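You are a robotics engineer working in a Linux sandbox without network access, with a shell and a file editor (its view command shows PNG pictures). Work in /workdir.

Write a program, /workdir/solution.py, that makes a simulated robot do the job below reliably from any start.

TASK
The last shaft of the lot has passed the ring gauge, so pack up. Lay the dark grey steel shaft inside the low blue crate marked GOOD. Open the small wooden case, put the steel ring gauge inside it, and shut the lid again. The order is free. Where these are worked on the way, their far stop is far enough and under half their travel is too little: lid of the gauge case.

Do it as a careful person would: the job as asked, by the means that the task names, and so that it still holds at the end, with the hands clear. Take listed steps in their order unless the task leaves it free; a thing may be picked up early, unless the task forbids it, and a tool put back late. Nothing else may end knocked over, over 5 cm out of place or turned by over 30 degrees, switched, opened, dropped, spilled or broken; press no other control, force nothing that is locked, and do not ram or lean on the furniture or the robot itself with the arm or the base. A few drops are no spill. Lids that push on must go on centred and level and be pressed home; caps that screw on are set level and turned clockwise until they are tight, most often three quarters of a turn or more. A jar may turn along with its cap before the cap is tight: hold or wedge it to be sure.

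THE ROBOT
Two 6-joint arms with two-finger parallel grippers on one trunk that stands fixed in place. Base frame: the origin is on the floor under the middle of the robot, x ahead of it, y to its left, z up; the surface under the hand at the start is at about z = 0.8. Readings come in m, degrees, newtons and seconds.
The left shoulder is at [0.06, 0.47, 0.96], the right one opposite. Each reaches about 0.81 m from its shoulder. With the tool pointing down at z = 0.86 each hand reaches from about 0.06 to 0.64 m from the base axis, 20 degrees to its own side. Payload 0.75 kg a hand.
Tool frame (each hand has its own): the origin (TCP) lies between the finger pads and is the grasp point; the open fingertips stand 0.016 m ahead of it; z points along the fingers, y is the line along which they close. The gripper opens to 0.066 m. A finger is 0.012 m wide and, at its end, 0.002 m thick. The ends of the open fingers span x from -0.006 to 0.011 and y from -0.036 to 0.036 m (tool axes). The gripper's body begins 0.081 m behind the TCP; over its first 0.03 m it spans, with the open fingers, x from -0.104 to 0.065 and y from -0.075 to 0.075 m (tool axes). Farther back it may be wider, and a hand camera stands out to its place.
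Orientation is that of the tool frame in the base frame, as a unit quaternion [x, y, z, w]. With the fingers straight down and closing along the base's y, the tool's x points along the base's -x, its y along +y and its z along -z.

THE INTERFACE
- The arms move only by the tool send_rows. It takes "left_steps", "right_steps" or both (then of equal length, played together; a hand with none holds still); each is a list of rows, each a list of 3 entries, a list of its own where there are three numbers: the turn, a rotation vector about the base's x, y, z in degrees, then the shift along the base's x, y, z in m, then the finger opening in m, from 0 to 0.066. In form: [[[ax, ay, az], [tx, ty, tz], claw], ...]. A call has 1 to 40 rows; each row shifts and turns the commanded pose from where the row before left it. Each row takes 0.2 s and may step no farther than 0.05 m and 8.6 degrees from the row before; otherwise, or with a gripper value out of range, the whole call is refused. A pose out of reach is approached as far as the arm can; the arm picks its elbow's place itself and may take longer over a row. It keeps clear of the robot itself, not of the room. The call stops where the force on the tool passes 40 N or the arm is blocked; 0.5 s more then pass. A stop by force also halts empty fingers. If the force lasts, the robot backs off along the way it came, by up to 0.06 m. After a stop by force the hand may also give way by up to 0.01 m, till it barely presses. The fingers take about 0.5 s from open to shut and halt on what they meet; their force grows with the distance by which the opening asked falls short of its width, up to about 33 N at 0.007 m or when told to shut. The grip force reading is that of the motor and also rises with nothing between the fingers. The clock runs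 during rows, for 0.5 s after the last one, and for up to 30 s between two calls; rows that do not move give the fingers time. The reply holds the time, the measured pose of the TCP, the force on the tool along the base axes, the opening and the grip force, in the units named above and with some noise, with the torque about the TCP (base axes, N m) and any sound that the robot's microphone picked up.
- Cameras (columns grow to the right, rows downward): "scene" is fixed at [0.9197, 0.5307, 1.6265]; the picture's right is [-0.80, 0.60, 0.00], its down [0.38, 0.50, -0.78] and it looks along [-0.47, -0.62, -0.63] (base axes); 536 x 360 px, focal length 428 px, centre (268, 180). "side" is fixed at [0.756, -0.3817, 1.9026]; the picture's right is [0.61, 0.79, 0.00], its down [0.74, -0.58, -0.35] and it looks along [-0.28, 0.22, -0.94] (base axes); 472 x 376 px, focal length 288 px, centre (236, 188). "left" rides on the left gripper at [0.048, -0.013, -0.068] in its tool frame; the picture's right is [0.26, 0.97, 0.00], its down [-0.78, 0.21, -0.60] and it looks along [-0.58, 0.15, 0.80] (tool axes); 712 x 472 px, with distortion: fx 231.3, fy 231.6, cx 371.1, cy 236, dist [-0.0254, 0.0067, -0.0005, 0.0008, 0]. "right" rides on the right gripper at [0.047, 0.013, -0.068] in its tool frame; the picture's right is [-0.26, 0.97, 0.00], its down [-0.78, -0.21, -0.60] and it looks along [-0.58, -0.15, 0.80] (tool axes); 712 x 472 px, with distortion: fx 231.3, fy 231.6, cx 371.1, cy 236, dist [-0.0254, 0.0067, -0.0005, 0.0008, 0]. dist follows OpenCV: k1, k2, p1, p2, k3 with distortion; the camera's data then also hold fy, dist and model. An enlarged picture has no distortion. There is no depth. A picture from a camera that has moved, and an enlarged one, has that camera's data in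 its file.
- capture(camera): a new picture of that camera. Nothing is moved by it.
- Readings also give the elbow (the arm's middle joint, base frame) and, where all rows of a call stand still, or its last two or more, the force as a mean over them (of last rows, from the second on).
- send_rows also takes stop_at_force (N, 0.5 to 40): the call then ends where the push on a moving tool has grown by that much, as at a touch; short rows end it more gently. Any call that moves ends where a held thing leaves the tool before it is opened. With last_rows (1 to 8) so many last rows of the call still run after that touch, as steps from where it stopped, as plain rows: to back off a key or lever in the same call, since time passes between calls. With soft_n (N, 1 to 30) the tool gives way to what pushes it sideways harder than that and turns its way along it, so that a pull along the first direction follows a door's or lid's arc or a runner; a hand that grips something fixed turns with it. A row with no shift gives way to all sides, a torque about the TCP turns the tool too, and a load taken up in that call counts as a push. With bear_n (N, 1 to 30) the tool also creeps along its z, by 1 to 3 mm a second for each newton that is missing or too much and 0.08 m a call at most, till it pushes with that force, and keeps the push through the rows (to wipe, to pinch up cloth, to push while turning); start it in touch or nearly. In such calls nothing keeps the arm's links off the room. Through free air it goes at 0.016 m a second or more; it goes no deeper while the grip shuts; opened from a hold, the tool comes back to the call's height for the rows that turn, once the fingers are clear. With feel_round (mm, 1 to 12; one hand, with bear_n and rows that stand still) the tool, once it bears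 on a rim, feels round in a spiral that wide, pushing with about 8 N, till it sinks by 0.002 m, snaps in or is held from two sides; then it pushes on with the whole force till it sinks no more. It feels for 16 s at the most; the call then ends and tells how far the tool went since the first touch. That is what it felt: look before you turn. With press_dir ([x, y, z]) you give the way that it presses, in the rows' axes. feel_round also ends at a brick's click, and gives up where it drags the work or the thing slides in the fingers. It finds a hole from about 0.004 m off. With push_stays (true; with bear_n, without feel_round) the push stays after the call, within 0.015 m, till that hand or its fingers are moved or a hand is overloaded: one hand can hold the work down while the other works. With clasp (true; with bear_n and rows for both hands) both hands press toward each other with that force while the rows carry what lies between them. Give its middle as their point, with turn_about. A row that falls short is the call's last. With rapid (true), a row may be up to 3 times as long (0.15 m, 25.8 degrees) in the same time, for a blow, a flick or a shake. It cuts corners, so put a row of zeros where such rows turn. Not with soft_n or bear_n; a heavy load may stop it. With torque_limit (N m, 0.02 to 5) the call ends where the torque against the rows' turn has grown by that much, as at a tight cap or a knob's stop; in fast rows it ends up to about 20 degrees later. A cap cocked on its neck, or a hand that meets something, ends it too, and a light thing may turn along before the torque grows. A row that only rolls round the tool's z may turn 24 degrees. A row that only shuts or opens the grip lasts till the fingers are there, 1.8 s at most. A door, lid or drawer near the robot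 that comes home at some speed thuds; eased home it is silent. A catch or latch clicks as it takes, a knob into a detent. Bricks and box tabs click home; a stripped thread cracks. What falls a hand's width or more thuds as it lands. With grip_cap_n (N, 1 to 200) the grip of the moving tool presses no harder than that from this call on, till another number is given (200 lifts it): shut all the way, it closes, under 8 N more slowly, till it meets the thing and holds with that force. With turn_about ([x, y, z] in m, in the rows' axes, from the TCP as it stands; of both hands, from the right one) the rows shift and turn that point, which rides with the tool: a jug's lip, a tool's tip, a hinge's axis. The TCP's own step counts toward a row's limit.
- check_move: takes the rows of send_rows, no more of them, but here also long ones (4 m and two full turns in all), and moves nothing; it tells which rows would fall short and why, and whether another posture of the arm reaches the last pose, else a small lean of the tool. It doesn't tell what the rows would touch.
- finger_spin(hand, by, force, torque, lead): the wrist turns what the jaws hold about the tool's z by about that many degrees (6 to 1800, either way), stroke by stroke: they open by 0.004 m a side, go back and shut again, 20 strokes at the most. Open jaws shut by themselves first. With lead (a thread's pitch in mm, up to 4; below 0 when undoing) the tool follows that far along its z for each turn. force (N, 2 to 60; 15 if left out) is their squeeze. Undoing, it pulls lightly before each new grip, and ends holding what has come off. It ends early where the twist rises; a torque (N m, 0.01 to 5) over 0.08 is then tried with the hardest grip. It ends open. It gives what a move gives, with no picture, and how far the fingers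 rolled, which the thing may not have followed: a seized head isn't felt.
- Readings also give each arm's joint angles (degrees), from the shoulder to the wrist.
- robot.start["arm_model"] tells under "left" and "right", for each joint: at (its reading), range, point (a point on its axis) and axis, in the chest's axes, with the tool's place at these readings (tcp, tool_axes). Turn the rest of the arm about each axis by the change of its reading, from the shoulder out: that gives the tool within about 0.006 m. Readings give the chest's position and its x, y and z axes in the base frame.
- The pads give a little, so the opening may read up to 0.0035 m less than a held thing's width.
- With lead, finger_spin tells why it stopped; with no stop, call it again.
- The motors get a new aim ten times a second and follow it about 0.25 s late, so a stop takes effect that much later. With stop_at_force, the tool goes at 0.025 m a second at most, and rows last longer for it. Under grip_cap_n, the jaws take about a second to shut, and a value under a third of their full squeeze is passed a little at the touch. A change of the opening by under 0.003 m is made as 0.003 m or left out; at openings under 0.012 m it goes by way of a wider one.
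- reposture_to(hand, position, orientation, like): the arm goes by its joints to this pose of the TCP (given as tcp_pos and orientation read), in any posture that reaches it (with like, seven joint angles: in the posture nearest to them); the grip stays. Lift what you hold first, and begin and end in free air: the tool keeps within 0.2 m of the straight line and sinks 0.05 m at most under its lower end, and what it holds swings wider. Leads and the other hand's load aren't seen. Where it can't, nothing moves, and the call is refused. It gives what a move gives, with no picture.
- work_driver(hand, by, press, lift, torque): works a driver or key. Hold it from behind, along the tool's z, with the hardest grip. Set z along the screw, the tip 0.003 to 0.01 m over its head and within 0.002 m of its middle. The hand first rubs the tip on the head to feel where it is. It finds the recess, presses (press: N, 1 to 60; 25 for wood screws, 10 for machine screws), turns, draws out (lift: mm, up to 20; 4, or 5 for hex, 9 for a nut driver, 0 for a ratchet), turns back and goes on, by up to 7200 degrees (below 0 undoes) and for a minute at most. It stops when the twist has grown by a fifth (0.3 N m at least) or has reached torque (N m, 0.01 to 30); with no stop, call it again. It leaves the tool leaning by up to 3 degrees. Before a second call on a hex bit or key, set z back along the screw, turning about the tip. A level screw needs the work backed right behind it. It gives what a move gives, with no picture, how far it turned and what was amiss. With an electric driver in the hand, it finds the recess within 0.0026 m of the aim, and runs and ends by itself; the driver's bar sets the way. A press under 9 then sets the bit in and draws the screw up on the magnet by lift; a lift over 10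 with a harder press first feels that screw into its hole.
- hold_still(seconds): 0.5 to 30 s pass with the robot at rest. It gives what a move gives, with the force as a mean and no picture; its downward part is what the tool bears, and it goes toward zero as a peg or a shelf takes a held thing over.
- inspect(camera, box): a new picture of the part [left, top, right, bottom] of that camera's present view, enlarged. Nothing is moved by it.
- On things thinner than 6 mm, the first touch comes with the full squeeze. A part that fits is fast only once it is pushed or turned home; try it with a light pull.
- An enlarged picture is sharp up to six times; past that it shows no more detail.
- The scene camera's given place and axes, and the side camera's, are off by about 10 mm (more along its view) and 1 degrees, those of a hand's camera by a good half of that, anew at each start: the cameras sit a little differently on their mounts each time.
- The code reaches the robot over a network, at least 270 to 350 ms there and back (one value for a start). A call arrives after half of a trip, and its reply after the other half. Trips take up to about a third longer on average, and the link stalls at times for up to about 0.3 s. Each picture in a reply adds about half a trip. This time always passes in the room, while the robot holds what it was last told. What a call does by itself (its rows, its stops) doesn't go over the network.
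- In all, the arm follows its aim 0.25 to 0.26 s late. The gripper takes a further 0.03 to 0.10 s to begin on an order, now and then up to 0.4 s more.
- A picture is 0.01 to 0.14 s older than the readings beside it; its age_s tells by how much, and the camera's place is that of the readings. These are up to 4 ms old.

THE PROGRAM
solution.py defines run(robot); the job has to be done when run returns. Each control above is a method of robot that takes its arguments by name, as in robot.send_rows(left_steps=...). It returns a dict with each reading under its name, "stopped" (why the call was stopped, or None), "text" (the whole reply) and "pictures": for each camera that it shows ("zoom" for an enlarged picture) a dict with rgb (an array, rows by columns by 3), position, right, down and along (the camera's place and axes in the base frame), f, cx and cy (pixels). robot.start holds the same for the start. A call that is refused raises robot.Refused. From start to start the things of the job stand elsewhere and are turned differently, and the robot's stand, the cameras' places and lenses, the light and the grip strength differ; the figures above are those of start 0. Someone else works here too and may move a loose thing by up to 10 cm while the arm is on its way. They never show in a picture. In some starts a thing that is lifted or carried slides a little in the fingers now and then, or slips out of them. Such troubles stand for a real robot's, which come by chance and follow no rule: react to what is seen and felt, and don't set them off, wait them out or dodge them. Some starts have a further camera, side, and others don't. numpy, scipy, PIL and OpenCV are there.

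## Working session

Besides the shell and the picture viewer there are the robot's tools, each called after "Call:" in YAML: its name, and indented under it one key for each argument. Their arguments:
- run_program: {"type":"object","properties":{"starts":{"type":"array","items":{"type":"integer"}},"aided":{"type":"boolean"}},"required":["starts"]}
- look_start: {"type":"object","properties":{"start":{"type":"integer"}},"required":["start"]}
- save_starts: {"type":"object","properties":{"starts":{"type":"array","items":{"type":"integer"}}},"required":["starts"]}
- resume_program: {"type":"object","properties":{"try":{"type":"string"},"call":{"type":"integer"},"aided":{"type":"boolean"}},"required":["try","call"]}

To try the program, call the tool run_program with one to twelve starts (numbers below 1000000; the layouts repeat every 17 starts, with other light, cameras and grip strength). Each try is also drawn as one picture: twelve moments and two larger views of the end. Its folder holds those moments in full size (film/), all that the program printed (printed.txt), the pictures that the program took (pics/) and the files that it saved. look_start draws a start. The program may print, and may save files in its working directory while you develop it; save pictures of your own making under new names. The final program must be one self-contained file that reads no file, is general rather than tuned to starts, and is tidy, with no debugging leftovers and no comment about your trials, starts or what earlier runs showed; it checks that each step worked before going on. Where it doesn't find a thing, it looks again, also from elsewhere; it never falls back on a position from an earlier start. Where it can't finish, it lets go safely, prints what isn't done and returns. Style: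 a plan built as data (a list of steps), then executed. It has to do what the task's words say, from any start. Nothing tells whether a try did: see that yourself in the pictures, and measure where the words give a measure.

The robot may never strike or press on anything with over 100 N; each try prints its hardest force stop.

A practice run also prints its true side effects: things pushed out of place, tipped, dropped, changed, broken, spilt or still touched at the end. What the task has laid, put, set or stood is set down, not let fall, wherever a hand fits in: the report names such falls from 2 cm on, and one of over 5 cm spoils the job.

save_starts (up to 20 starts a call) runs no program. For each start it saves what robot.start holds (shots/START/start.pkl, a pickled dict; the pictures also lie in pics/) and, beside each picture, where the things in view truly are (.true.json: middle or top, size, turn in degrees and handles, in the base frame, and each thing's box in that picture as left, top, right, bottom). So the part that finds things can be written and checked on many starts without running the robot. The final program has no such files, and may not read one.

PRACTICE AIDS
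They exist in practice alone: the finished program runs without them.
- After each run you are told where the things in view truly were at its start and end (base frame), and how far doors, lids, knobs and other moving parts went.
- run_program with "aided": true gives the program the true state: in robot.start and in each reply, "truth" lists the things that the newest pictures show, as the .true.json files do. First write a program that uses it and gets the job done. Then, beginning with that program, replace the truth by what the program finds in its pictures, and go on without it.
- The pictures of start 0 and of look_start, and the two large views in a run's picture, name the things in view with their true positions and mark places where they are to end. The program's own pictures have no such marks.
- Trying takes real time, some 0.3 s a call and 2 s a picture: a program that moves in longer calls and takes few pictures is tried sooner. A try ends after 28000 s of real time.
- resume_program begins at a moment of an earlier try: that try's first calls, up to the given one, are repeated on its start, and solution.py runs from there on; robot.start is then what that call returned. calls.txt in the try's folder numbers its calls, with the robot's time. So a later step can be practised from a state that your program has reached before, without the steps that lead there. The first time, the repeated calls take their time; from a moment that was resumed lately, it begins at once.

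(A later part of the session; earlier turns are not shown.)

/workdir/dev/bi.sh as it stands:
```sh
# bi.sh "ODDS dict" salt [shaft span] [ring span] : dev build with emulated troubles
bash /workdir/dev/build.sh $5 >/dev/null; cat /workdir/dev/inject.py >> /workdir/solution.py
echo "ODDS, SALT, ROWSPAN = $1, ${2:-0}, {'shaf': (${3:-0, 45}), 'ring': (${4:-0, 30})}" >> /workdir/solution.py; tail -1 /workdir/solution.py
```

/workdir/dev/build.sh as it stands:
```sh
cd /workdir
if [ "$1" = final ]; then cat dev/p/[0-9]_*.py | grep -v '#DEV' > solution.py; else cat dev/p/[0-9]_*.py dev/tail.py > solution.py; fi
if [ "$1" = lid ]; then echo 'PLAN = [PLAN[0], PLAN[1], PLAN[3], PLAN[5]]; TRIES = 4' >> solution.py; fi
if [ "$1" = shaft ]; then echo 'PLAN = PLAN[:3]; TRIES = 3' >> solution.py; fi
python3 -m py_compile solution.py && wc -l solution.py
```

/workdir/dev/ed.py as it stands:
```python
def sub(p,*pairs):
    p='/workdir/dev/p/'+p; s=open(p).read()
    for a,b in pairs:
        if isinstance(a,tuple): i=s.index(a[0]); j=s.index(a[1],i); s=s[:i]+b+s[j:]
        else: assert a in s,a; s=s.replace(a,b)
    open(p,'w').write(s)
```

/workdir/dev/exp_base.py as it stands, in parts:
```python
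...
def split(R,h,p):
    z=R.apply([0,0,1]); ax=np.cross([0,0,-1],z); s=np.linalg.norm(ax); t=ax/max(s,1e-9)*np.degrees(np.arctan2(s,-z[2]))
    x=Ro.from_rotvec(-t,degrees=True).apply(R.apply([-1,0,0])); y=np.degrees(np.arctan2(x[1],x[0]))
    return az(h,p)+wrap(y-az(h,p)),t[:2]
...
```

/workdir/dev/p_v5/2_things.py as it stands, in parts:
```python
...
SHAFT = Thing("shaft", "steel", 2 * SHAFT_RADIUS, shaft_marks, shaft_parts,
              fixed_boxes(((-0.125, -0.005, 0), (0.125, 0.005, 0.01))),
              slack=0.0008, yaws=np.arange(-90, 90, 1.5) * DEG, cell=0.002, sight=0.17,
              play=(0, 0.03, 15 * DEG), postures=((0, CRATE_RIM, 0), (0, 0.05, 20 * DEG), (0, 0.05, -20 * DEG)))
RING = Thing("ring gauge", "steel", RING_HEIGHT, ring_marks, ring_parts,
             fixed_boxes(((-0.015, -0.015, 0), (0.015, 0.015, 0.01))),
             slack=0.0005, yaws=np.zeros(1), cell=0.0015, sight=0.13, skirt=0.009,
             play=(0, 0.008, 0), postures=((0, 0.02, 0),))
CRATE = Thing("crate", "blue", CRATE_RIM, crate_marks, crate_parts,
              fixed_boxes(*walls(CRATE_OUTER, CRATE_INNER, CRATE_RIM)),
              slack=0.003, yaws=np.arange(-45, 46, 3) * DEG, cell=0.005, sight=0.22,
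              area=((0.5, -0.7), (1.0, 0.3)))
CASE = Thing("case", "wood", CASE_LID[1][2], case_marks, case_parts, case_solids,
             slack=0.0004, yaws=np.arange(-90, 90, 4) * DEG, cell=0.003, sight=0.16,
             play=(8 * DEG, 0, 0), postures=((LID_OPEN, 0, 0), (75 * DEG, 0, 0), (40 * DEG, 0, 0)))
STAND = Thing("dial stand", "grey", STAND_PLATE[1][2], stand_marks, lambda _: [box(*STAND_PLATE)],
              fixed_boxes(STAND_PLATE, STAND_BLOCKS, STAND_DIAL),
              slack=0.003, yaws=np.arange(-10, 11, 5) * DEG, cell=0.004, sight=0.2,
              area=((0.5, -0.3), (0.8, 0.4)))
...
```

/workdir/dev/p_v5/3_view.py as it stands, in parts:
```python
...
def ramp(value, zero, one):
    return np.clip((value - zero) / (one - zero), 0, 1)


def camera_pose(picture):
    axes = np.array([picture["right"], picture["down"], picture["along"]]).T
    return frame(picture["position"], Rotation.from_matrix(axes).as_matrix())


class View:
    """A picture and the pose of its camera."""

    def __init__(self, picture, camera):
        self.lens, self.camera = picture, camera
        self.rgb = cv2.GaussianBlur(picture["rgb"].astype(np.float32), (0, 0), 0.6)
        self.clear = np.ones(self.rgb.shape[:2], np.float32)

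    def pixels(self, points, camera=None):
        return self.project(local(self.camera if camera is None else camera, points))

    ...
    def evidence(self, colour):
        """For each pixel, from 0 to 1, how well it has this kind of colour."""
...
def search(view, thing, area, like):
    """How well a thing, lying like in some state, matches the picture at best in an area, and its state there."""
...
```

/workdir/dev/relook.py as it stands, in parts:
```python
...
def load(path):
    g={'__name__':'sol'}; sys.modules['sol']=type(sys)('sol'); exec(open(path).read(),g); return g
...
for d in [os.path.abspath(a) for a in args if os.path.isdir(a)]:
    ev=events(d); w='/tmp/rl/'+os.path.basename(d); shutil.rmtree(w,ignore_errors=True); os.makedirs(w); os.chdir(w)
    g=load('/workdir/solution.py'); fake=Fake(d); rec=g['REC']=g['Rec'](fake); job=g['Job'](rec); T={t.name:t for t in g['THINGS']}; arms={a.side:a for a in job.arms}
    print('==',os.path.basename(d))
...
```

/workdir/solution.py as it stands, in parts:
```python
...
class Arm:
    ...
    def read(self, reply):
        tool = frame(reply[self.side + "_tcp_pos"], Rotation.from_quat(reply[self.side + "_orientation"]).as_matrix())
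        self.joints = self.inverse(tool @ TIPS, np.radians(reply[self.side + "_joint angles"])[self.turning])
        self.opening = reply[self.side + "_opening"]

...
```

```bash
cd /workdir && cp solution.py dev/base_dev.py && cat dev/ed.py && cat dev/t_search.py | head -50 && python3 - <<'E'
exec(open('/workdir/dev/ed.py').read())
sub('3_view.py',('''class View:
    """A picture and the pose of its camera."""
''','''def balanced(rgb):
    """A picture rid of the colour cast that its nearly grey parts show; what is overexposed stays as it is."""
    top = rgb.max(2)
    grey = rgb[(rgb.min(2) > 0.72 * top) & (rgb[..., 1] < 1.12 * rgb[..., 0]) & (top > 25) & (top < 235)]
    gains = np.median(grey[:, 1:2] / grey, axis=0) if len(grey) > 0.02 * top.size else np.ones(3, np.float32)
    return rgb * gains ** ramp(rgb, 255, 215)


class View:
    """A picture and the pose of its camera."""
'''),('''self.rgb = cv2.GaussianBlur(picture["rgb"].astype(np.float32), (0, 0), 0.6)''','''self.rgb = balanced(cv2.GaussianBlur(picture["rgb"].astype(np.float32), (0, 0), 0.6))'''))
E
bash dev/build.sh && cp solution.py dev/wb_dev.py
sed -i "s#g=load('/workdir/solution.py')#g=load(os.environ.get('SOL','/workdir/solution.py'))#; s#w='/tmp/rl/'+os.path.basename(d)#w='/tmp/rl/'+os.environ.get('TAG','')+os.path.basename(d)#" dev/relook.py
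time python3 dev/relook.py runs/035_start40003
```

```text
def sub(p,*pairs):
    p='/workdir/dev/p/'+p; s=open(p).read()
    for a,b in pairs:
        if isinstance(a,tuple): i=s.index(a[0]); j=s.index(a[1],i); s=s[:i]+b+s[j:]
        else: assert a in s,a; s=s.replace(a,b)
    open(p,'w').write(s)
import sys,pickle,json,glob,time
exec(''.join(open(f).read() for f in sorted(glob.glob('/workdir/dev/p/[123]_*.py'))))
def truth(s):
    T={}
    for f in glob.glob(f'/workdir/shots/{s%17}/pics/*.true.json'):
        for t in json.load(open(f))['things']: T.setdefault(t['name'],{}).update(t)
    da=T['dial arm']['centre']
    return {SHAFT:T['dark steel shaft']['centre'][:2],RING:T['10 mm GO ring gauge']['centre'][:2],CASE:T['wooden gauge case']['centre'][:2],CRATE:T['crate for good shafts']['top'][:2],STAND:[da[0]+.022,da[1]+.004]}
S=[(s,lambda s=s:pickle.load(open(f'/workdir/shots/{s}/start.pkl','rb'))) for s in range(34)]
S+=[(int(r.split('start')[1]),lambda r=r:pickle.load(open(r+'/log.pkl','rb'))[0]) for r in sorted(glob.glob('/workdir/runs/019*')+glob.glob('/workdir/runs/02[01]*'))]
for s,f in S[int(sys.argv[1])::int(sys.argv[2])]:
    d=f();T=truth(s);o=f'{s}'
    for cam in [c for c in ('scene','side') if c in d['pictures']]:
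        v=View(d['pictures'][cam],camera_pose(d['pictures'][cam]))
        for th in(SHAFT,RING,CASE,STAND):
            sc,st=search(v,th,th.area,np.zeros(6));e=np.linalg.norm(st[:2]-T[th])*1000
            print(s,cam,th.name[:2],'%.2f %.0f'%(sc,e))
1486 solution.py
== 035_start40003
#5 r crate ok f.99 f.99 off [-1. -6.1] -1.1
#6 r shaft ok f.96 f.96 off [5.7 4.9] -0.7
#7 r shaft ok s1 off [5.7 6.8] -0.2
#8 r shaft ok s1 off [6.4 7.2] -0.2
#9 r crate ok s.90 off [ 3.5 -1.5] -0.5
#10 r shaft ok s1 off [ 4.4 -0.4] -0.5
#11 r crate ok s1 off [ 2.8 -0.8] -0.5
#12 l case ok f.86 f.86 f.72 f.72 lid -0.0 off [ 2.4 -1.1] -2.2 truelid -0.0
#13 l case ok s1 lid -0.0 off [1.3 1.7] -1.5 truelid -0.0
#14 l case ok s1 lid -0.0 off [1.6 1.7] -1.5 truelid -0.0
#15 l case ok s.88 lid 104.1 off [-0. 3.] -0.5 truelid 105.0
#16 r ring  ok f1 f1 off [-0. 5.4]
#17 r case ok f.87 f.87 f.33 f.87 f.24 f.36 lid 103.7 off [-5.1 9. ] -0.5 truelid 105.0
#18 r ring  ok s1 off [-1.2 5. ]
#19 r ring  ok s.99 off [-1.9 4.7]
#20 r case ok s.87 lid 103.7 off [-5.6 8.2] -0.7 truelid 105.0
#23 r case ok s.87 lid 103.6 off [-5.8 8.3] -0.8 truelid 105.0
#24 r case ok s.87 lid 103.5 off [-5.9 8.4] -0.8 truelid 105.0
#25 r case ok s.96 lid 103.6 off [-6.1 5.2] -1.4 truelid 105.0
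#26 l ring  ok f1 f1 off [0.7 1.3]
#27 l case ok s.86 lid 103.8 off [-2.6 4.6] -1.2 truelid 105.0
#30 l case ok s.82 f.82 f.82 f.36 f.82 f.25 f.55 lid 103.8 off [-3.1 4.4] -1.1 truelid 105.0
#31 l case ok s.86 lid 103.8 off [-3.3 4.4] -1.1 truelid 105.0
#34 l case ok s.85 lid 103.8 off [-3.5 4.4] -1.0 truelid 105.0
#35 l case ok s.95 lid 104.0 off [-3.7 3.7] -0.8 truelid 105.0
#36 l case ok s.95 lid 104.1 off [-3.8 3.7] -0.7 truelid 105.0
#37 l case ok s.88 f.75 lid -0.1 off [-3.8 0.5] -1.2 truelid -0.0
#40 l case ok s.84 f.84 f.84 f.84 f.43 f.49 f.84 f.72 f.72 f.72 f.72 f.72 lid -0.3 off [-3.5 0.6] -1.2 truelid -0.0
real	0m21.768s
user	0m21.566s
sys	0m0.352s
```

```bash
cd /workdir && mkdir -p dev/cmpwb && L="$(ls -d runs/018_* runs/019_* runs/020_* runs/027_* runs/029_* runs/030_* runs/031_* runs/032_*)"; echo $L | wc -w
export OMP_NUM_THREADS=1 OPENBLAS_NUM_THREADS=1
(for d in $L; do SOL=/workdir/dev/wb_dev.py TAG=w python3 dev/relook.py $d > dev/cmpwb/w_$(basename $d).txt 2>&1; done) &
(sleep 30; for d in $L; do SOL=/workdir/dev/base_dev.py TAG=b python3 dev/relook.py $d > dev/cmpwb/b_$(basename $d).txt 2>&1; done) &
wait; rm -rf /tmp/rl/b0*; echo done
```

```text
57
Still running in the background as job /tmp/bash_jobs.1000/1ca7f27f76b2 (pid 9391).
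```

```bash
cd /workdir && ls dev/cmpwb | wc -l; cat > dev/cmpwb.py <<'E'
import glob,re,os,sys,numpy as np
from collections import defaultdict
A,B=sys.argv[1:3]; st=defaultdict(list)
def rd(f):
    o={}
    for l in open(f):
        m=re.match(r'#(\d+) (\w) (\w+) +(ok|NO) ?(.*)',l)
        if m:
            sh=[float(x) for x in re.findall(r'(?:^| )[sf](\.\d+|1)(?= |$)',m[5])]
            off=re.search(r'off \[([^\]]*)\]',l)
            o[m[1],m[3]]=(m[4],max(sh,default=0),off and np.array(off[1].split(),float),l.strip())
        elif not l.startswith('=='): print(f,l.rstrip())
    return o
n=0
for f in sorted(glob.glob('dev/cmpwb/%s_*.txt'%A)):
    g=f.replace('/%s_'%A,'/%s_'%B)
    if not os.path.exists(g): continue
    a,b=rd(f),rd(g); n+=1
    for k in a:
        if k not in b: continue
        x,y=a[k],b[k]
        if x[0]=='ok' and y[0]=='ok': st[k[1]].append((x[1],y[1],*( (np.linalg.norm(x[2]),np.linalg.norm(y[2])) if x[2] is not None and y[2] is not None else (np.nan,np.nan))))
        if x[0]!=y[0] or (y[1]<x[1]-0.1) or (y[0]=='ok' and y[1]<0.75): print(f[12:-4]); print('   ',x[3][:150]); print('   ',y[3][:150])
np.set_printoptions(precision=2,suppress=True)
print(n)
for k,v in st.items():
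    v=np.array(v); print(k,len(v),'share',np.percentile(v[:,0],[0,2,10,50]),np.percentile(v[:,1],[0,2,10,50]),'off',np.nanpercentile(v[:,2],[50,95]),np.nanpercentile(v[:,3],[50,95]))
E
python3 dev/cmpwb.py b w
```

```text
74
dev/cmpwb/b_020_start20411.txt open the case: the case has been moved
dev/cmpwb/b_020_start20411.txt put the ring gauge in the case: the left arm was stopped: stopped in row 40 (left hand): the force on the tool passed its limit at 40 N (the readings are from after the stop); the commanded pose is now the measured one
dev/cmpwb/w_020_start20411.txt open the case: the case has been moved
dev/cmpwb/w_020_start20411.txt put the ring gauge in the case: the left arm was stopped: stopped in row 40 (left hand): the force on the tool passed its limit at 40 N (the readings are from after the stop); the commanded pose is now the measured one
dev/cmpwb/b_027_start206.txt EXCEPTION
dev/cmpwb/b_027_start207.txt EXCEPTION
dev/cmpwb/b_027_start209.txt EXCEPTION
dev/cmpwb/b_027_start210.txt EXCEPTION
dev/cmpwb/b_027_start211.txt EXCEPTION
dev/cmpwb/b_027_start212.txt EXCEPTION
dev/cmpwb/b_029_start206.txt lay the shaft in the crate: the shaft slipped out of the fingers
dev/cmpwb/b_029_start206.txt put the ring gauge in the case: the ring gauge slipped out of the fingers
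dev/cmpwb/w_029_start206.txt lay the shaft in the crate: the shaft slipped out of the fingers
dev/cmpwb/w_029_start206.txt put the ring gauge in the case: the ring gauge slipped out of the fingers
dev/cmpwb/b_029_start207.txt lay the shaft in the crate: the shaft has been moved
dev/cmpwb/b_029_start207.txt lay the shaft in the crate: the shaft slipped out of the fingers
dev/cmpwb/b_029_start207.txt put the ring gauge in the case: the ring gauge has been moved
dev/cmpwb/b_029_start207.txt put the ring gauge in the case: the ring gauge slipped out of the fingers
dev/cmpwb/w_029_start207.txt lay the shaft in the crate: the shaft has been moved
dev/cmpwb/w_029_start207.txt lay the shaft in the crate: the shaft slipped out of the fingers
dev/cmpwb/w_029_start207.txt put the ring gauge in the case: the ring gauge has been moved
dev/cmpwb/w_029_start207.txt put the ring gauge in the case: the ring gauge slipped out of the fingers
dev/cmpwb/b_029_start209.txt lay the shaft in the crate: the shaft slipped out of the fingers
dev/cmpwb/b_029_start209.txt put the ring gauge in the case: the left hand did not get there (the held thing left the tool)
dev/cmpwb/b_029_start209.txt put the ring gauge in the case: the left hand did not get there (stopped in row 4 (left hand): the force on the tool passed its limit at 40 N (the readings are from after the stop); the commanded pose is now the measured one)
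dev/cmpwb/w_029_start209.txt lay the shaft in the crate: the shaft slipped out of the fingers
dev/cmpwb/w_029_start209.txt put the ring gauge in the case: the left hand did not get there (the held thing left the tool)
dev/cmpwb/w_029_start209.txt put the ring gauge in the case: the left hand did not get there (stopped in row 4 (left hand): the force on the tool passed its limit at 40 N (the readings are from after the stop); the commanded pose is now the measured one)
dev/cmpwb/b_029_start213.txt lay the shaft in the crate: the shaft has been moved
dev/cmpwb/b_029_start213.txt lay the shaft in the crate: the shaft slipped out of the fingers
dev/cmpwb/b_029_start213.txt put the ring gauge in the case: the ring gauge has been moved
dev/cmpwb/b_029_start213.txt put the ring gauge in the case: the ring gauge slipped out of the fingers
dev/cmpwb/w_029_start213.txt lay the shaft in the crate: the shaft has been moved
dev/cmpwb/w_029_start213.txt lay the shaft in the crate: the shaft slipped out of the fingers
dev/cmpwb/w_029_start213.txt put the ring gauge in the case: the ring gauge has been moved
dev/cmpwb/w_029_start213.txt put the ring gauge in the case: the ring gauge slipped out of the fingers
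dev/cmpwb/b_029_start214.txt lay the shaft in the crate: the shaft slipped out of the fingers
dev/cmpwb/b_029_start214.txt put the ring gauge in the case: the ring gauge has been moved
dev/cmpwb/b_029_start214.txt put the ring gauge in the case: the ring gauge slipped out of the fingers
dev/cmpwb/w_029_start214.txt lay the shaft in the crate: the shaft slipped out of the fingers
dev/cmpwb/w_029_start214.txt put the ring gauge in the case: the ring gauge has been moved
dev/cmpwb/w_029_start214.txt put the ring gauge in the case: the ring gauge slipped out of the fingers
dev/cmpwb/b_029_start216.txt lay the shaft in the crate: the shaft slipped out of the fingers
dev/cmpwb/b_029_start216.txt put the ring gauge in the case: the ring gauge slipped out of the fingers
dev/cmpwb/b_029_start216.txt put the ring gauge in the case: the ring gauge is out of reach
dev/cmpwb/w_029_start216.txt lay the shaft in the crate: the shaft slipped out of the fingers
dev/cmpwb/w_029_start216.txt put the ring gauge in the case: the ring gauge slipped out of the fingers
dev/cmpwb/w_029_start216.txt put the ring gauge in the case: the ring gauge is out of reach
37
crate 72 share [0.86 0.86 0.92 0.99] [0.85 0.86 0.93 1.  ] off [ 6.66 18.36] [ 6.08 17.93]
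shaft 145 share [0.85 0.89 0.93 1.  ] [0.85 0.89 0.93 1.  ] off [ 6.1  24.58] [ 5.77 24.56]
case 271 share [0.67 0.79 0.87 0.97] [0.77 0.85 0.88 0.98] off [ 5.61 13.28] [ 5.63 13.09]
ring 157 share [1. 1. 1. 1.] [1. 1. 1. 1.] off [ 5.39 12.2 ] [ 5.43 11.96]
dial 16 share [0.77 0.78 0.81 0.88] [0.8  0.81 0.82 0.9 ] off [nan nan] [nan nan]
numpy/lib/_nanfunctions_impl.py:1406: RuntimeWarning: All-NaN slice encountered
  return _nanquantile_unchecked(
```

```bash
cd /workdir && sleep 200; ls dev/cmpwb | wc -l; cat /tmp/bash_jobs.1000/1ca7f27f76b2/rc; python3 dev/cmpwb.py b w 2>&1 | grep -v "^dev/cmpwb\|Warning\|return _nan"
```

```text
107
53
crate 120 share [0.85 0.86 0.93 0.99] [0.85 0.86 0.93 1.  ] off [ 5.86 17.27] [ 5.72 17.23]
shaft 209 share [0.84 0.88 0.93 1.  ] [0.85 0.89 0.94 1.  ] off [ 5.66 18.25] [ 5.6  18.12]
case 454 share [0.67 0.8  0.87 0.97] [0.77 0.84 0.88 0.98] off [ 6.66 13.18] [ 6.54 13.03]
ring 238 share [1. 1. 1. 1.] [1. 1. 1. 1.] off [ 5.61 12.14] [ 5.61 11.98]
dial 23 share [0.77 0.79 0.82 0.88] [0.8  0.81 0.82 0.89] off [nan nan] [nan nan]cat: /tmp/bash_jobs.1000/1ca7f27f76b2/rc: No such file or directory
```

```bash
cd /workdir && sleep 100; cat > dev/t_search2.py <<'E'
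import sys,pickle,json,glob,time
P=sys.argv[1]
exec(''.join(open(f).read() for f in sorted(glob.glob('/workdir/dev/%s/[123]_*.py'%P))))
def truth(s):
    T={}
    for f in glob.glob(f'/workdir/shots/{s%17}/pics/*.true.json'):
        for t in json.load(open(f))['things']: T.setdefault(t['name'],{}).update(t)
    da=T['dial arm']['centre']
    return {SHAFT:T['dark steel shaft']['centre'][:2],RING:T['10 mm GO ring gauge']['centre'][:2],CASE:T['wooden gauge case']['centre'][:2],CRATE:T['crate for good shafts']['top'][:2],STAND:[da[0]+.022,da[1]+.004]}
R=sorted(glob.glob('/workdir/runs/03[0-35]_*')+glob.glob('/workdir/runs/018*')+glob.glob('/workdir/runs/020*'))
for r in R:
    s=int(r.split('start')[1]);T=truth(s)
    for cam in ('scene','side'):
        f=sorted(glob.glob(r+'/pics/*_%s.png'%cam))[1]
        pic=json.load(open(f[:-3]+'json')); pic['rgb']=cv2.imread(f)[...,::-1]
        v=View(pic,camera_pose(pic))
        for th in(SHAFT,RING,CASE,STAND,CRATE):
            sc,st=search(v,th,th.area,np.zeros(6));e=np.linalg.norm(st[:2]-T[th])*1000
            print(s,cam,th.name[:2],'%.2f %.0f'%(sc,e),flush=True)
E
export OMP_NUM_THREADS=1; python3 dev/t_search2.py p_v5 > dev/o1.txt & python3 dev/t_search2.py p > dev/o2.txt; wait
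cat > dev/t_s3.py <<'E'
import numpy as np
a,b=([l.split() for l in open('dev/o%d.txt'%k)] for k in (1,2))
np.set_printoptions(precision=2,suppress=True)
for cam in ('scene','side'):
  for th in ('sh','ri','ca','di','cr'):
    x,y=(np.array([r[3:] for r in z if r[1]==cam and r[2]==th],float) for z in (a,b))
    print(cam,th,len(x),np.percentile(x[:,0],[0,5,50]),(x[:,1]>60).sum(),'|',np.percentile(y[:,0],[0,5,50]),(y[:,1]>60).sum())
for r,q in zip(a,b):
    if float(r[4])>60 or float(q[4])>60 or float(q[3])<0.42: print(*r,'|',*q[3:])
E
python3 dev/t_s3.py
```

```text
scene sh 47 [0.47 0.77 0.95] 1 | [0.47 0.77 0.95] 1
scene ri 47 [0.65 0.7  0.96] 1 | [0.65 0.77 0.96] 1
scene ca 47 [0.34 0.58 0.86] 0 | [0.34 0.56 0.85] 0
scene di 47 [0.53 0.65 0.89] 0 | [0.5  0.64 0.89] 0
scene cr 47 [0.33 0.48 0.63] 2 | [0.35 0.48 0.64] 2
side sh 47 [0.66 0.7  0.9 ] 1 | [0.76 0.76 0.91] 0
side ri 47 [0.79 0.82 0.97] 0 | [0.79 0.9  0.97] 0
side ca 47 [0.73 0.85 0.93] 0 | [0.68 0.85 0.93] 0
side di 47 [0.9  0.91 0.96] 0 | [0.9  0.92 0.96] 0
side cr 47 [0.48 0.57 1.  ] 1 | [0.48 0.57 1.  ] 1
81 scene cr 0.33 19 | 0.35 19
123456 side sh 0.85 592 | 0.86 21
7027 side cr 0.58 165 | 0.58 165
77777 scene cr 1.00 67 | 1.00 67
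999331 scene ca 0.34 6 | 0.34 6
348 scene ca 0.46 18 | 0.37 19
356 scene sh 0.47 354 | 0.47 354
360 scene cr 0.55 185 | 0.55 185
370 scene ri 0.65 151 | 0.65 151
```

```bash
cd /workdir && python3 dev/cmpwb.py b w 2>&1 | grep -v "^dev/cmpwb\|Warning\|return _nan"; grep -n "side\"" dev/inject.py dev/bi.sh; cat > dev/t_wood.py <<'E'
import sys,json,cv2,glob,numpy as np
exec(''.join(open(f).read() for f in sorted(glob.glob('/workdir/dev/p/[123]_*.py'))))
ims=[]
for r,c in (('020_start999331','wood'),('030_start348','wood'),('031_start356','steel'),('032_start370','steel'),('032_start360','blue'),('018_start81','blue')):
    f=sorted(glob.glob('runs/'+r+'/pics/*_scene.png'))[1]
    im=cv2.imread(f); pic=json.load(open(f[:-3]+'json')); pic['rgb']=im[...,::-1]
    v=View(pic,np.eye(4)); e=v.evidence(c)
    cv2.putText(im,r,(5,20),0,0.7,(0,0,255),2)
    ims.append(cv2.resize(np.hstack([im,cv2.cvtColor((e*255).astype(np.uint8),cv2.COLOR_GRAY2BGR)]),(960,322)))
cv2.imwrite('dev/m40003b.png',np.vstack([np.hstack(ims[i:i+2]) for i in range(0,6,2)]))
E
python3 dev/t_wood.py
```

```text
57
crate 135 share [0.85 0.86 0.93 0.99] [0.85 0.86 0.93 1.  ] off [ 6.09 18.98] [ 6.03 19.08]
shaft 229 share [0.84 0.89 0.93 1.  ] [0.85 0.89 0.94 1.  ] off [ 5.71 18.25] [ 5.77 18.12]
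case 454 share [0.67 0.8  0.87 0.97] [0.77 0.84 0.88 0.98] off [ 6.66 13.18] [ 6.54 13.03]
ring 238 share [1. 1. 1. 1.] [1. 1. 1. 1.] off [ 5.61 12.14] [ 5.61 11.98]
dial 23 share [0.77 0.79 0.82 0.88] [0.8  0.81 0.82 0.89] off [nan nan] [nan nan]
dev/inject.py:9:    if "noside" in todo: robot.start["pictures"].pop("side", None)
```

View /workdir/dev/m40003b.png

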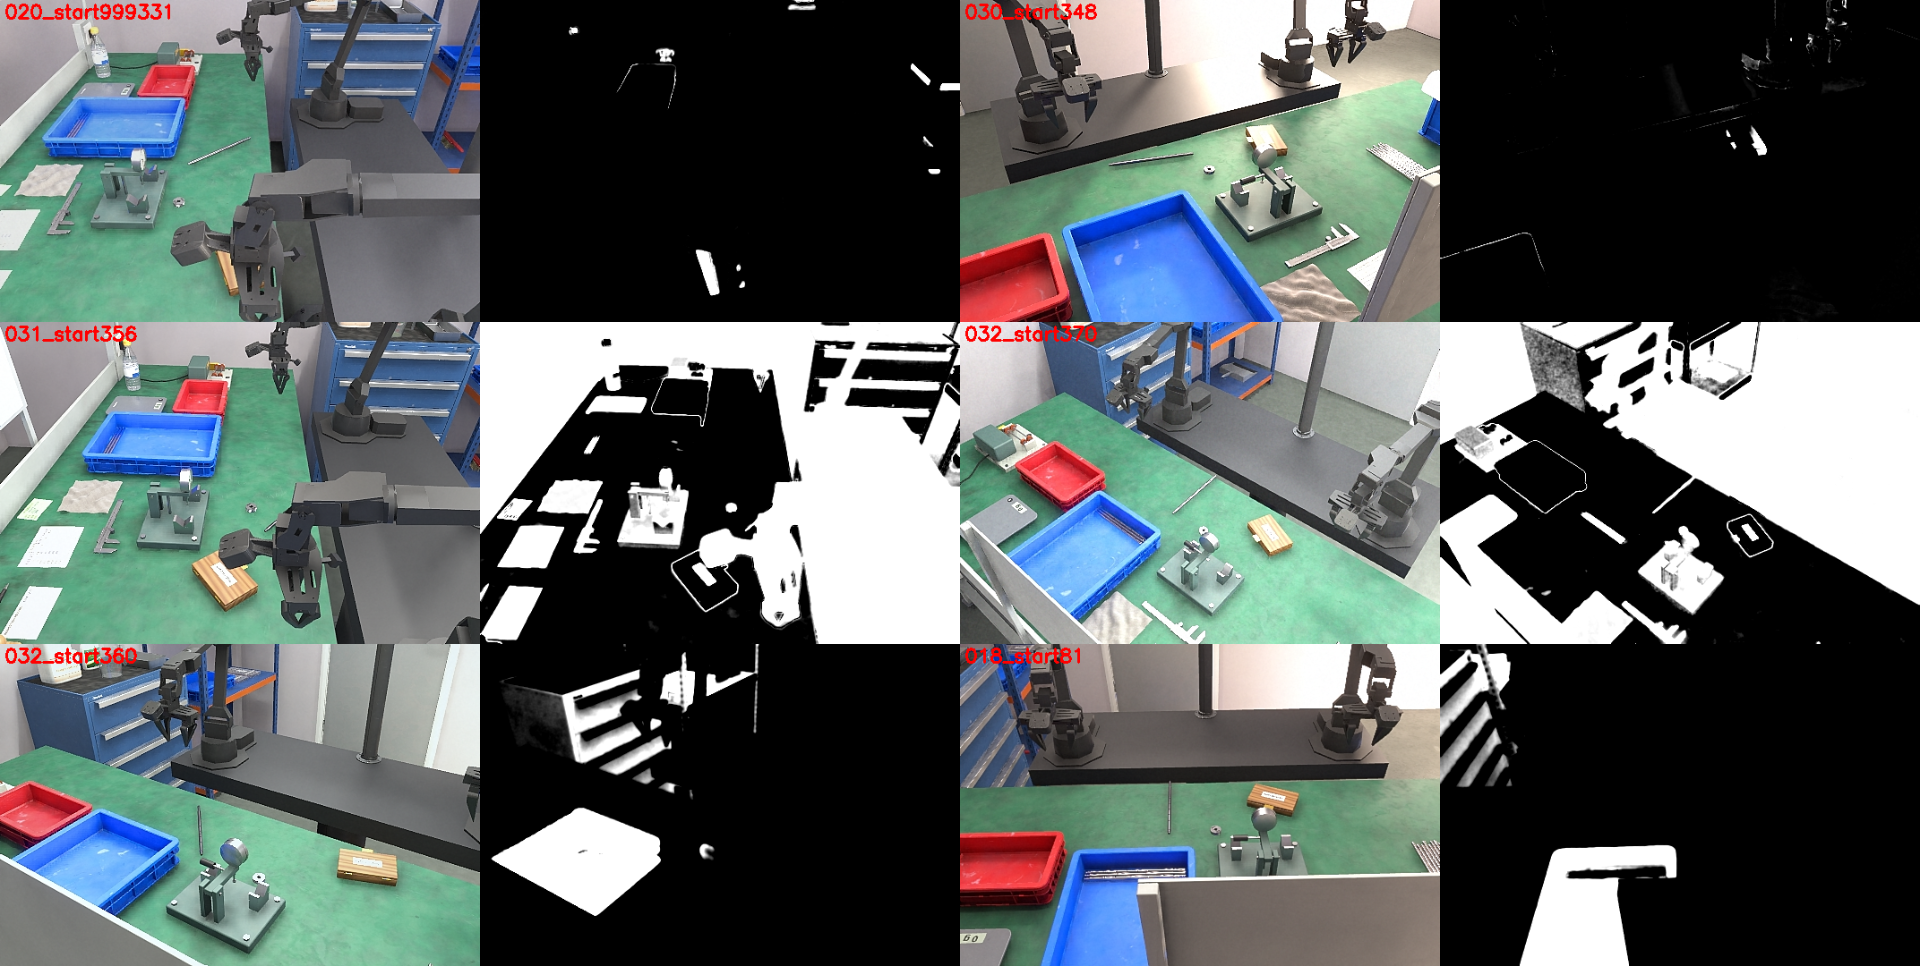

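```bash
cd /workdir && cat dev/bi.sh; head -20 dev/inject.py; bash dev/build.sh && cat >> solution.py <<'E'
_run2 = run
def run(robot):
    robot.start["pictures"].pop("side", None)
    _run2(robot)
E
```

```text
# bi.sh "ODDS dict" salt [shaft span] [ring span] : dev build with emulated troubles
bash /workdir/dev/build.sh $5 >/dev/null; cat /workdir/dev/inject.py >> /workdir/solution.py
echo "ODDS, SALT, ROWSPAN = $1, ${2:-0}, {'shaf': (${3:-0, 45}), 'ring': (${4:-0, 30})}" >> /workdir/solution.py; tail -1 /workdir/solution.py


# ================= development only: emulated troubles
import zlib
_run2, _find, _put = run, Job.find, Job.put
def run(robot):
    rng = np.random.default_rng(zlib.crc32(np.round(robot.start["pictures"]["scene"]["position"], 3).tobytes()) + SALT)
    todo = {k for k, p in ODDS.items() if rng.random() < p}
    if "noside" in todo: robot.start["pictures"].pop("side", None)
    state = {"budget": None}
    def put(s, arm, *a):
        key = "drop " + arm.load.thing.name[:4]
        if key in todo:
            todo.discard(key); state["budget"] = int(rng.integers(*ROWSPAN[arm.load.thing.name[:4]])); print("INJECT", key, "after", state["budget"], "rows")
        return _put(s, arm, *a)
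    _close = Job.close_in
    def close_in(s, arm, thing, stations):
        key = ("move " if not arm.load else "shift ") + thing.name[:4]
        if key in todo:
            todo.discard(key); a = rng.uniform(0, 6.3); d = rng.uniform(0.03, 0.1); b = s.scene.belief
1486 solution.py
```

Call:
run_program:
  starts: [999331,348,356,370,360,81]
  aided: true

```text
start 999331: the program ran to its end; ended at 291 s after 116 calls; force stops 0; side effects: none; picture: runs/036_start999331/film.png
truly, at the start (base frame, m): dark steel shaft middle [0.433, -0.277, 0.805], turned -141.0 degrees; crate for good shafts top [0.78, -0.37, 0.814], turned -90.0 degrees; lid of the gauge case middle [0.359, 0.191, 0.824], turned to -0.0 degrees (shut 0.0, open 105.0); 10 mm GO ring gauge middle [0.532, -0.02, 0.805], turned -58.0 degrees; gauge case top [0.36, 0.191, 0.806], turned -72.0 degrees; wooden gauge case middle [0.36, 0.191, 0.81], turned -72.0 degrees; dial arm middle [0.638, -0.034, 0.925], turned to -0.0 degrees (shut 0.0, open 100.0); dial plunger middle [0.625, -0.03, 0.874], slid to -0.0 (shut 0.0, open 0.008)
truly, at the end (base frame, m): dark steel shaft middle [0.749, -0.376, 0.819], turned 135.0 degrees; crate for good shafts top [0.78, -0.37, 0.814], turned -90.0 degrees; lid of the gauge case middle [0.357, 0.191, 0.824], turned to -0.0 degrees (shut 0.0, open 105.0); 10 mm GO ring gauge middle [0.351, 0.187, 0.811], turned 11.0 degrees; gauge case top [0.358, 0.191, 0.806], turned -69.0 degrees; wooden gauge case middle [0.358, 0.191, 0.81], turned -69.0 degrees; right bench drawer middle [0.442, -0.53, 0.652], slid to 0.0 (shut 0.0, open 0.34); steel shaft middle [0.697, 0.425, 0.805], turned 180.0 degrees; steel shaft middle [0.697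, 0.456, 0.805], turned 180.0 degrees; steel shaft middle [0.698, 0.445, 0.805], turned 180.0 degrees; steel shaft middle [0.701, 0.394, 0.805], turned 180.0 degrees; yellow-marked steel shaft middle [0.707, 0.465, 0.805], turned 180.0 degrees; steel shaft middle [0.709, 0.404, 0.805], turned 180.0 degrees; red-marked steel shaft middle [0.712, 0.415, 0.805], turned 180.0 degrees; steel shaft middle [0.712, 0.435, 0.805], turned 180.0 degrees
truly, parts that move: lid of the gauge case turns from 0 (shut) to 105 (open) degrees: -0 at the start, -0 to 105 on the way, -0 at the end; dial arm turns from 0 (shut) to 100 (open) degrees: -0 at the start, -0 to -0 on the way, -0 at the end; dial plunger slides from 0 (shut) to 8 (open) mm: -0 at the start, -0 to -0 on the way, -0 at the end; left bench drawer slides from 0 (shut) to 340 (open) mm: 0 at the start, 0 to 0 on the way, 0 at the end; right bench drawer slides from 0 (shut) to 340 (open) mm: 0 at the start, 0 to 0 on the way, 0 at the end; dial needle turns from 0 (shut) to 576 (open) degrees: -0.1 at the start, -0.1 to -0.1 on the way, -0.1 at the end; sliding jaw of the caliper slides from 0 (shut) to 130 (open) mm: 20 at the start, 20 to 20 on the way, 20 at the end

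start 348: the program ran to its end; ended at 304 s after 120 calls; force stops 0; side effects: none; picture: runs/036_start348/film.png
truly, at the start (base frame, m): dark steel shaft middle [0.285, -0.216, 0.805], turned 77.0 degrees; crate for good shafts top [0.73, -0.37, 0.814], turned -90.0 degrees; lid of the gauge case middle [0.361, 0.132, 0.824], turned to -0.0 degrees (shut 0.0, open 105.0); 10 mm GO ring gauge middle [0.407, -0.09, 0.805], turned -106.0 degrees; gauge case top [0.361, 0.133, 0.806], turned -16.0 degrees; wooden gauge case middle [0.361, 0.133, 0.81], turned -16.0 degrees; dial arm middle [0.588, -0.034, 0.925], turned to -0.0 degrees (shut 0.0, open 100.0); dial plunger middle [0.575, -0.03, 0.874], slid to -0.0 (shut 0.0, open 0.008)
truly, at the end (base frame, m): dark steel shaft middle [0.693, -0.368, 0.819], turned -50.0 degrees; crate for good shafts top [0.73, -0.37, 0.814], turned -90.0 degrees; lid of the gauge case middle [0.36, 0.136, 0.824], turned to -0.0 degrees (shut 0.0, open 105.0); 10 mm GO ring gauge middle [0.358, 0.132, 0.811], turned 30.0 degrees; gauge case top [0.36, 0.136, 0.806], turned -15.0 degrees; wooden gauge case middle [0.36, 0.136, 0.81], turned -15.0 degrees; steel shaft middle [0.647, 0.425, 0.805], turned 180.0 degrees; steel shaft middle [0.647, 0.456, 0.805], turned -180.0 degrees; steel shaft middle [0.648, 0.446, 0.805], turned -180.0 degrees; steel shaft middle [0.651, 0.394, 0.805], turned -180.0 degrees; yellow-marked steel shaft middle [0.657, 0.465, 0.805], turned 180.0 degrees; steel shaft middle [0.659, 0.404, 0.805], turned -180.0 degrees; red-marked steel shaft middle [0.662, 0.415, 0.805], turned -180.0 degrees; steel shaft middle [0.662, 0.436, 0.805], turned -180.0 degrees; reject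 crate middle [0.62, -0.69, 0.837], turned -90.0 degrees; crate for good shafts middle [0.73, -0.37, 0.837], turned -90.0 degrees
truly, parts that move: lid of the gauge case turns from 0 (shut) to 105 (open) degrees: -0 at the start, -0 to 105 on the way, -0 at the end; dial arm turns from 0 (shut) to 100 (open) degrees: -0 at the start, -0 to -0 on the way, -0 at the end; dial plunger slides from 0 (shut) to 8 (open) mm: -0 at the start, -0 to -0 on the way, -0 at the end; right bench drawer slides from 0 (shut) to 340 (open) mm: 0 at the start, 0 to 0 on the way, 0 at the end; dial needle turns from 0 (shut) to 576 (open) degrees: -0.1 at the start, -0.1 to -0.1 on the way, -0.1 at the end; sliding jaw of the caliper slides from 0 (shut) to 130 (open) mm: 20 at the start, 20 to 20 on the way, 20 at the end

start 356: the program ran to its end; ended at 726 s after 230 calls; force stops 0; side effects: none; picture: runs/036_start356/film.png
truly, at the start (base frame, m): dark steel shaft middle [0.288, -0.045, 0.805], turned -129.0 degrees; crate for good shafts top [0.73, -0.32, 0.814], turned -90.0 degrees; lid of the gauge case middle [0.461, 0.22, 0.824], turned to -0.0 degrees (shut 0.0, open 105.0); 10 mm GO ring gauge middle [0.406, -0.041, 0.805], turned 41.0 degrees; gauge case top [0.462, 0.221, 0.806], turned -51.0 degrees; wooden gauge case middle [0.462, 0.221, 0.81], turned -51.0 degrees; dial arm middle [0.588, 0.016, 0.925], turned to -0.0 degrees (shut 0.0, open 100.0); dial plunger middle [0.575, 0.02, 0.874], slid to -0.0 (shut 0.0, open 0.008)
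truly, at the end (base frame, m): dark steel shaft middle [0.288, -0.045, 0.805], turned -129.0 degrees; crate for good shafts top [0.73, -0.32, 0.814], turned -90.0 degrees; lid of the gauge case middle [0.466, 0.219, 0.824], turned to -0.0 degrees (shut 0.0, open 105.0); 10 mm GO ring gauge middle [0.464, 0.215, 0.811], turned 143.0 degrees; gauge case top [0.466, 0.219, 0.806], turned -48.0 degrees; wooden gauge case middle [0.466, 0.219, 0.81], turned -48.0 degrees; steel shaft middle [0.647, 0.475, 0.805], turned 180.0 degrees; steel shaft middle [0.651, 0.444, 0.805], turned 180.0 degrees; steel shaft middle [0.648, 0.495, 0.805], turned 180.0 degrees; steel shaft middle [0.647, 0.506, 0.805], turned 180.0 degrees; steel shaft middle [0.659, 0.454, 0.805], turned 180.0 degrees; red-marked steel shaft middle [0.662, 0.465, 0.805], turned 180.0 degrees; steel shaft middle [0.662, 0.485, 0.805], turned 180.0 degrees; yellow-marked steel shaft middle [0.657, 0.515, 0.805], turned 180.0 degrees; reject crate middle [0.62, -0.64, 0.837], turned -90.0 degrees
truly, parts that move: lid of the gauge case turns from 0 (shut) to 105 (open) degrees: -0 at the start, -0 to 105 on the way, -0 at the end; dial arm turns from 0 (shut) to 100 (open) degrees: -0 at the start, -0 to -0 on the way, -0 at the end; dial plunger slides from 0 (shut) to 8 (open) mm: -0 at the start, -0 to -0 on the way, -0 at the end; right bench drawer slides from 0 (shut) to 340 (open) mm: 0 at the start, 0 to 0 on the way, 0 at the end; sliding jaw of the caliper slides from 0 (shut) to 130 (open) mm: 20 at the start, 20 to 20 on the way, 20 at the end; dial needle turns from 0 (shut) to 576 (open) degrees: -0.1 at the start, -0.1 to -0.1 on the way, -0.1 at the end
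lay the shaft in the crate: the shaft is not where it was
lay the shaft in the crate: the shaft is not where it was
lay the shaft in the crate: the shaft is out of reach
lay the shaft in the crate: the shaft is out of reach
lay the shaft in the crate: the shaft is not where it was
lay the shaft in the crate: the shaft is out of reach
lay the shaft in the crate: the shaft is out of reach
lay the shaft in the crate: the shaft is out of reach
open the case: the left hand did not get there (out of reach)
open the case: the left hand did not get there (out of reach)
Not done: lay the shaft in the crate

start 370: the program ran to its end; ended at 241 s after 104 calls; force stops 0; side effects: none; picture: runs/036_start370/film.png
truly, at the start (base frame, m): dark steel shaft middle [0.344, -0.127, 0.805], turned -179.0 degrees; crate for good shafts top [0.797, -0.198, 0.814], turned 91.0 degrees; lid of the gauge case middle [0.336, 0.191, 0.824], turned to -0.0 degrees (shut 0.0, open 105.0); 10 mm GO ring gauge middle [0.46, 0.009, 0.805], turned -56.0 degrees; gauge case top [0.335, 0.191, 0.806], turned 66.0 degrees; wooden gauge case middle [0.335, 0.191, 0.81], turned 66.0 degrees; dial arm middle [0.588, 0.116, 0.925], turned to -0.0 degrees (shut 0.0, open 100.0); dial plunger middle [0.575, 0.12, 0.874], slid to -0.0 (shut 0.0, open 0.008); steel shaft middle [0.622, -0.2, 0.819], turned 91.0 degrees; steel shaft middle [0.632, -0.2, 0.819], turned 91.0 degrees; steel shaft middle [0.642, -0.2, 0.819], turned 91.0 degrees
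truly, at the end (base frame, m): dark steel shaft middle [0.768, -0.218, 0.819], turned -140.0 degrees; crate for good shafts top [0.797, -0.198, 0.814], turned 91.0 degrees; lid of the gauge case middle [0.337, 0.195, 0.824], turned to -0.0 degrees (shut 0.0, open 105.0); 10 mm GO ring gauge middle [0.338, 0.196, 0.811], turned 165.0 degrees; gauge case top [0.336, 0.195, 0.806], turned 67.0 degrees; wooden gauge case middle [0.336, 0.195, 0.81], turned 67.0 degrees; reject crate middle [0.62, -0.54, 0.837], turned -90.0 degrees; steel shaft middle [0.651, 0.544, 0.805], turned 180.0 degrees; steel shaft middle [0.647, 0.575, 0.805], turned 180.0 degrees; steel shaft middle [0.622, -0.2, 0.819], turned 91.0 degrees; steel shaft middle [0.66, 0.554, 0.805], turned 180.0 degrees; dial arm middle [0.588, 0.116, 0.925], turned to -0.0 degrees (shut 0.0, open 100.0); red-marked steel shaft middle [0.662, 0.565, 0.805], turned 180.0 degrees; steel shaft middle [0.648, 0.595, 0.805], turned 180.0 degrees; steel shaft middle [0.632, -0.2, 0.819], turned 91.0 degrees; steel shaft middle [0.662, 0.585, 0.805], turned 180.0 degrees
truly, parts that move: lid of the gauge case turns from 0 (shut) to 105 (open) degrees: -0 at the start, -0 to 105 on the way, -0 at the end; dial arm turns from 0 (shut) to 100 (open) degrees: -0 at the start, -0 to -0 on the way, -0 at the end; dial plunger slides from 0 (shut) to 8 (open) mm: -0 at the start, -0 to -0 on the way, -0 at the end; digital scale tare button slides from 0 (shut) to 2 (open) mm: -0 at the start, -0 to -0 on the way, -0 at the end; dial needle turns from 0 (shut) to 576 (open) degrees: -0.1 at the start, -0.1 to -0.1 on the way, -0.1 at the end; sliding jaw of the caliper slides from 0 (shut) to 130 (open) mm: 20 at the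 start, 20 to 20 on the way, 20 at the end; right bench drawer slides from 0 (shut) to 340 (open) mm: 0 at the start, 0 to 0 on the way, 0 at the end

start 360: the program ran to its end; ended at 271 s after 107 calls; force stops 0; side effects: none; picture: runs/036_start360/film.png
truly, at the start (base frame, m): dark steel shaft middle [0.433, -0.277, 0.805], turned -141.0 degrees; crate for good shafts top [0.78, -0.37, 0.814], turned -90.0 degrees; lid of the gauge case middle [0.359, 0.191, 0.824], turned to -0.0 degrees (shut 0.0, open 105.0); 10 mm GO ring gauge middle [0.532, -0.02, 0.805], turned -58.0 degrees; gauge case top [0.36, 0.191, 0.806], turned -72.0 degrees; wooden gauge case middle [0.36, 0.191, 0.81], turned -72.0 degrees; dial arm middle [0.638, -0.034, 0.925], turned to -0.0 degrees (shut 0.0, open 100.0); dial plunger middle [0.625, -0.03, 0.874], slid to -0.0 (shut 0.0, open 0.008)
truly, at the end (base frame, m): dark steel shaft middle [0.756, -0.367, 0.819], turned 136.0 degrees; crate for good shafts top [0.78, -0.37, 0.814], turned -90.0 degrees; lid of the gauge case middle [0.353, 0.187, 0.824], turned to -0.0 degrees (shut 0.0, open 105.0); 10 mm GO ring gauge middle [0.35, 0.184, 0.811], turned 3.0 degrees; gauge case top [0.353, 0.187, 0.806], turned -71.0 degrees; wooden gauge case middle [0.353, 0.187, 0.81], turned -71.0 degrees; right bench drawer middle [0.443, -0.53, 0.652], slid to 0.0 (shut 0.0, open 0.34); steel shaft middle [0.697, 0.425, 0.805], turned 180.0 degrees; steel shaft middle [0.697, 0.456, 0.805], turned -180.0 degrees; steel shaft middle [0.698, 0.446, 0.805], turned -180.0 degrees; steel shaft middle [0.701, 0.394, 0.805], turned -180.0 degrees; left bench drawer middle [0.443, 0.63, 0.652], slid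 to 0.0 (shut 0.0, open 0.34); yellow-marked steel shaft middle [0.707, 0.465, 0.805], turned 180.0 degrees; steel shaft middle [0.709, 0.404, 0.805], turned -180.0 degrees; red-marked steel shaft middle [0.712, 0.415, 0.805], turned -180.0 degrees; steel shaft middle [0.712, 0.436, 0.805], turned -180.0 degrees
truly, parts that move: lid of the gauge case turns from 0 (shut) to 105 (open) degrees: -0 at the start, -0 to 105 on the way, -0 at the end; dial arm turns from 0 (shut) to 100 (open) degrees: -0 at the start, -0 to -0 on the way, -0 at the end; dial plunger slides from 0 (shut) to 8 (open) mm: -0 at the start, -0 to -0 on the way, -0 at the end; left bench drawer slides from 0 (shut) to 340 (open) mm: 0 at the start, 0 to 0 on the way, 0 at the end; right bench drawer slides from 0 (shut) to 340 (open) mm: 0 at the start, 0 to 0 on the way, 0 at the end; sliding jaw of the caliper slides from 0 (shut) to 130 (open) mm: 20 at the start, 20 to 20 on the way, 20 at the end; dial needle turns from 0 (shut) to 576 (open) degrees: -0.1 at the start, -0.1 to -0.1 on the way, -0.1 at the end

start 81: the program ran to its end; ended at 256 s after 109 calls; force stops 0; side effects: none; picture: runs/036_start81/film.png
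truly, at the start (base frame, m): dark steel shaft middle [0.344, -0.127, 0.805], turned -179.0 degrees; crate for good shafts top [0.797, -0.198, 0.814], turned 91.0 degrees; lid of the gauge case middle [0.336, 0.191, 0.824], turned to -0.0 degrees (shut 0.0, open 105.0); 10 mm GO ring gauge middle [0.46, 0.009, 0.805], turned -56.0 degrees; gauge case top [0.335, 0.191, 0.806], turned 66.0 degrees; wooden gauge case middle [0.335, 0.191, 0.81], turned 66.0 degrees; dial arm middle [0.588, 0.116, 0.925], turned to -0.0 degrees (shut 0.0, open 100.0); steel shaft middle [0.622, -0.2, 0.819], turned 91.0 degrees; steel shaft middle [0.632, -0.2, 0.819], turned 91.0 degrees; steel shaft middle [0.642, -0.2, 0.819], turned 91.0 degrees
truly, at the end (base frame, m): dark steel shaft middle [0.768, -0.22, 0.819], turned -139.0 degrees; crate for good shafts top [0.797, -0.198, 0.814], turned 91.0 degrees; lid of the gauge case middle [0.334, 0.196, 0.824], turned to -0.0 degrees (shut 0.0, open 105.0); 10 mm GO ring gauge middle [0.335, 0.196, 0.811], turned 164.0 degrees; gauge case top [0.333, 0.197, 0.806], turned 66.0 degrees; wooden gauge case middle [0.333, 0.197, 0.81], turned 66.0 degrees; reject crate middle [0.62, -0.54, 0.837], turned -90.0 degrees; steel shaft middle [0.651, 0.544, 0.805], turned 180.0 degrees; steel shaft middle [0.647, 0.575, 0.805], turned 180.0 degrees; steel shaft middle [0.66, 0.554, 0.805], turned 180.0 degrees; dial arm middle [0.588, 0.116, 0.925], turned to -0.0 degrees (shut 0.0, open 100.0); steel shaft middle [0.622, -0.2, 0.819], turned 91.0 degrees; red-marked steel shaft middle [0.662, 0.565, 0.805], turned 180.0 degrees; steel shaft middle [0.648, 0.595, 0.805], turned 180.0 degrees; dial plunger middle [0.575, 0.12, 0.874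], slid to -0.0 (shut 0.0, open 0.008); steel shaft middle [0.647, 0.606, 0.805], turned 180.0 degrees
truly, parts that move: lid of the gauge case turns from 0 (shut) to 105 (open) degrees: -0 at the start, -0 to 105 on the way, -0 at the end; dial arm turns from 0 (shut) to 100 (open) degrees: -0 at the start, -0 to -0 on the way, -0 at the end; idle roller turns from 0 (shut) to 360 (open) degrees: 0 at the start, 0 to 0 on the way, 0 at the end; driven roller turns from 0 (shut) to 360 (open) degrees: 0 at the start, 0 to 0 on the way, 0 at the end; power key of the roller stand slides from 0 (shut) to 2 (open) mm: -0 at the start, -0 to -0 on the way, -0 at the end; digital scale tare button slides from 0 (shut) to 2 (open) mm: -0 at the start, -0 to -0 on the way, -0 at the end; dial plunger slides from 0 (shut) to 8 (open) mm: -0 at the start, -0 to -0 on the way, -0 at the end; dial needle turns from 0 (shut) to 576 (open) degrees: -0.1 at the start, -0.1 to -0.1 on the way, -0.1 at the end
```

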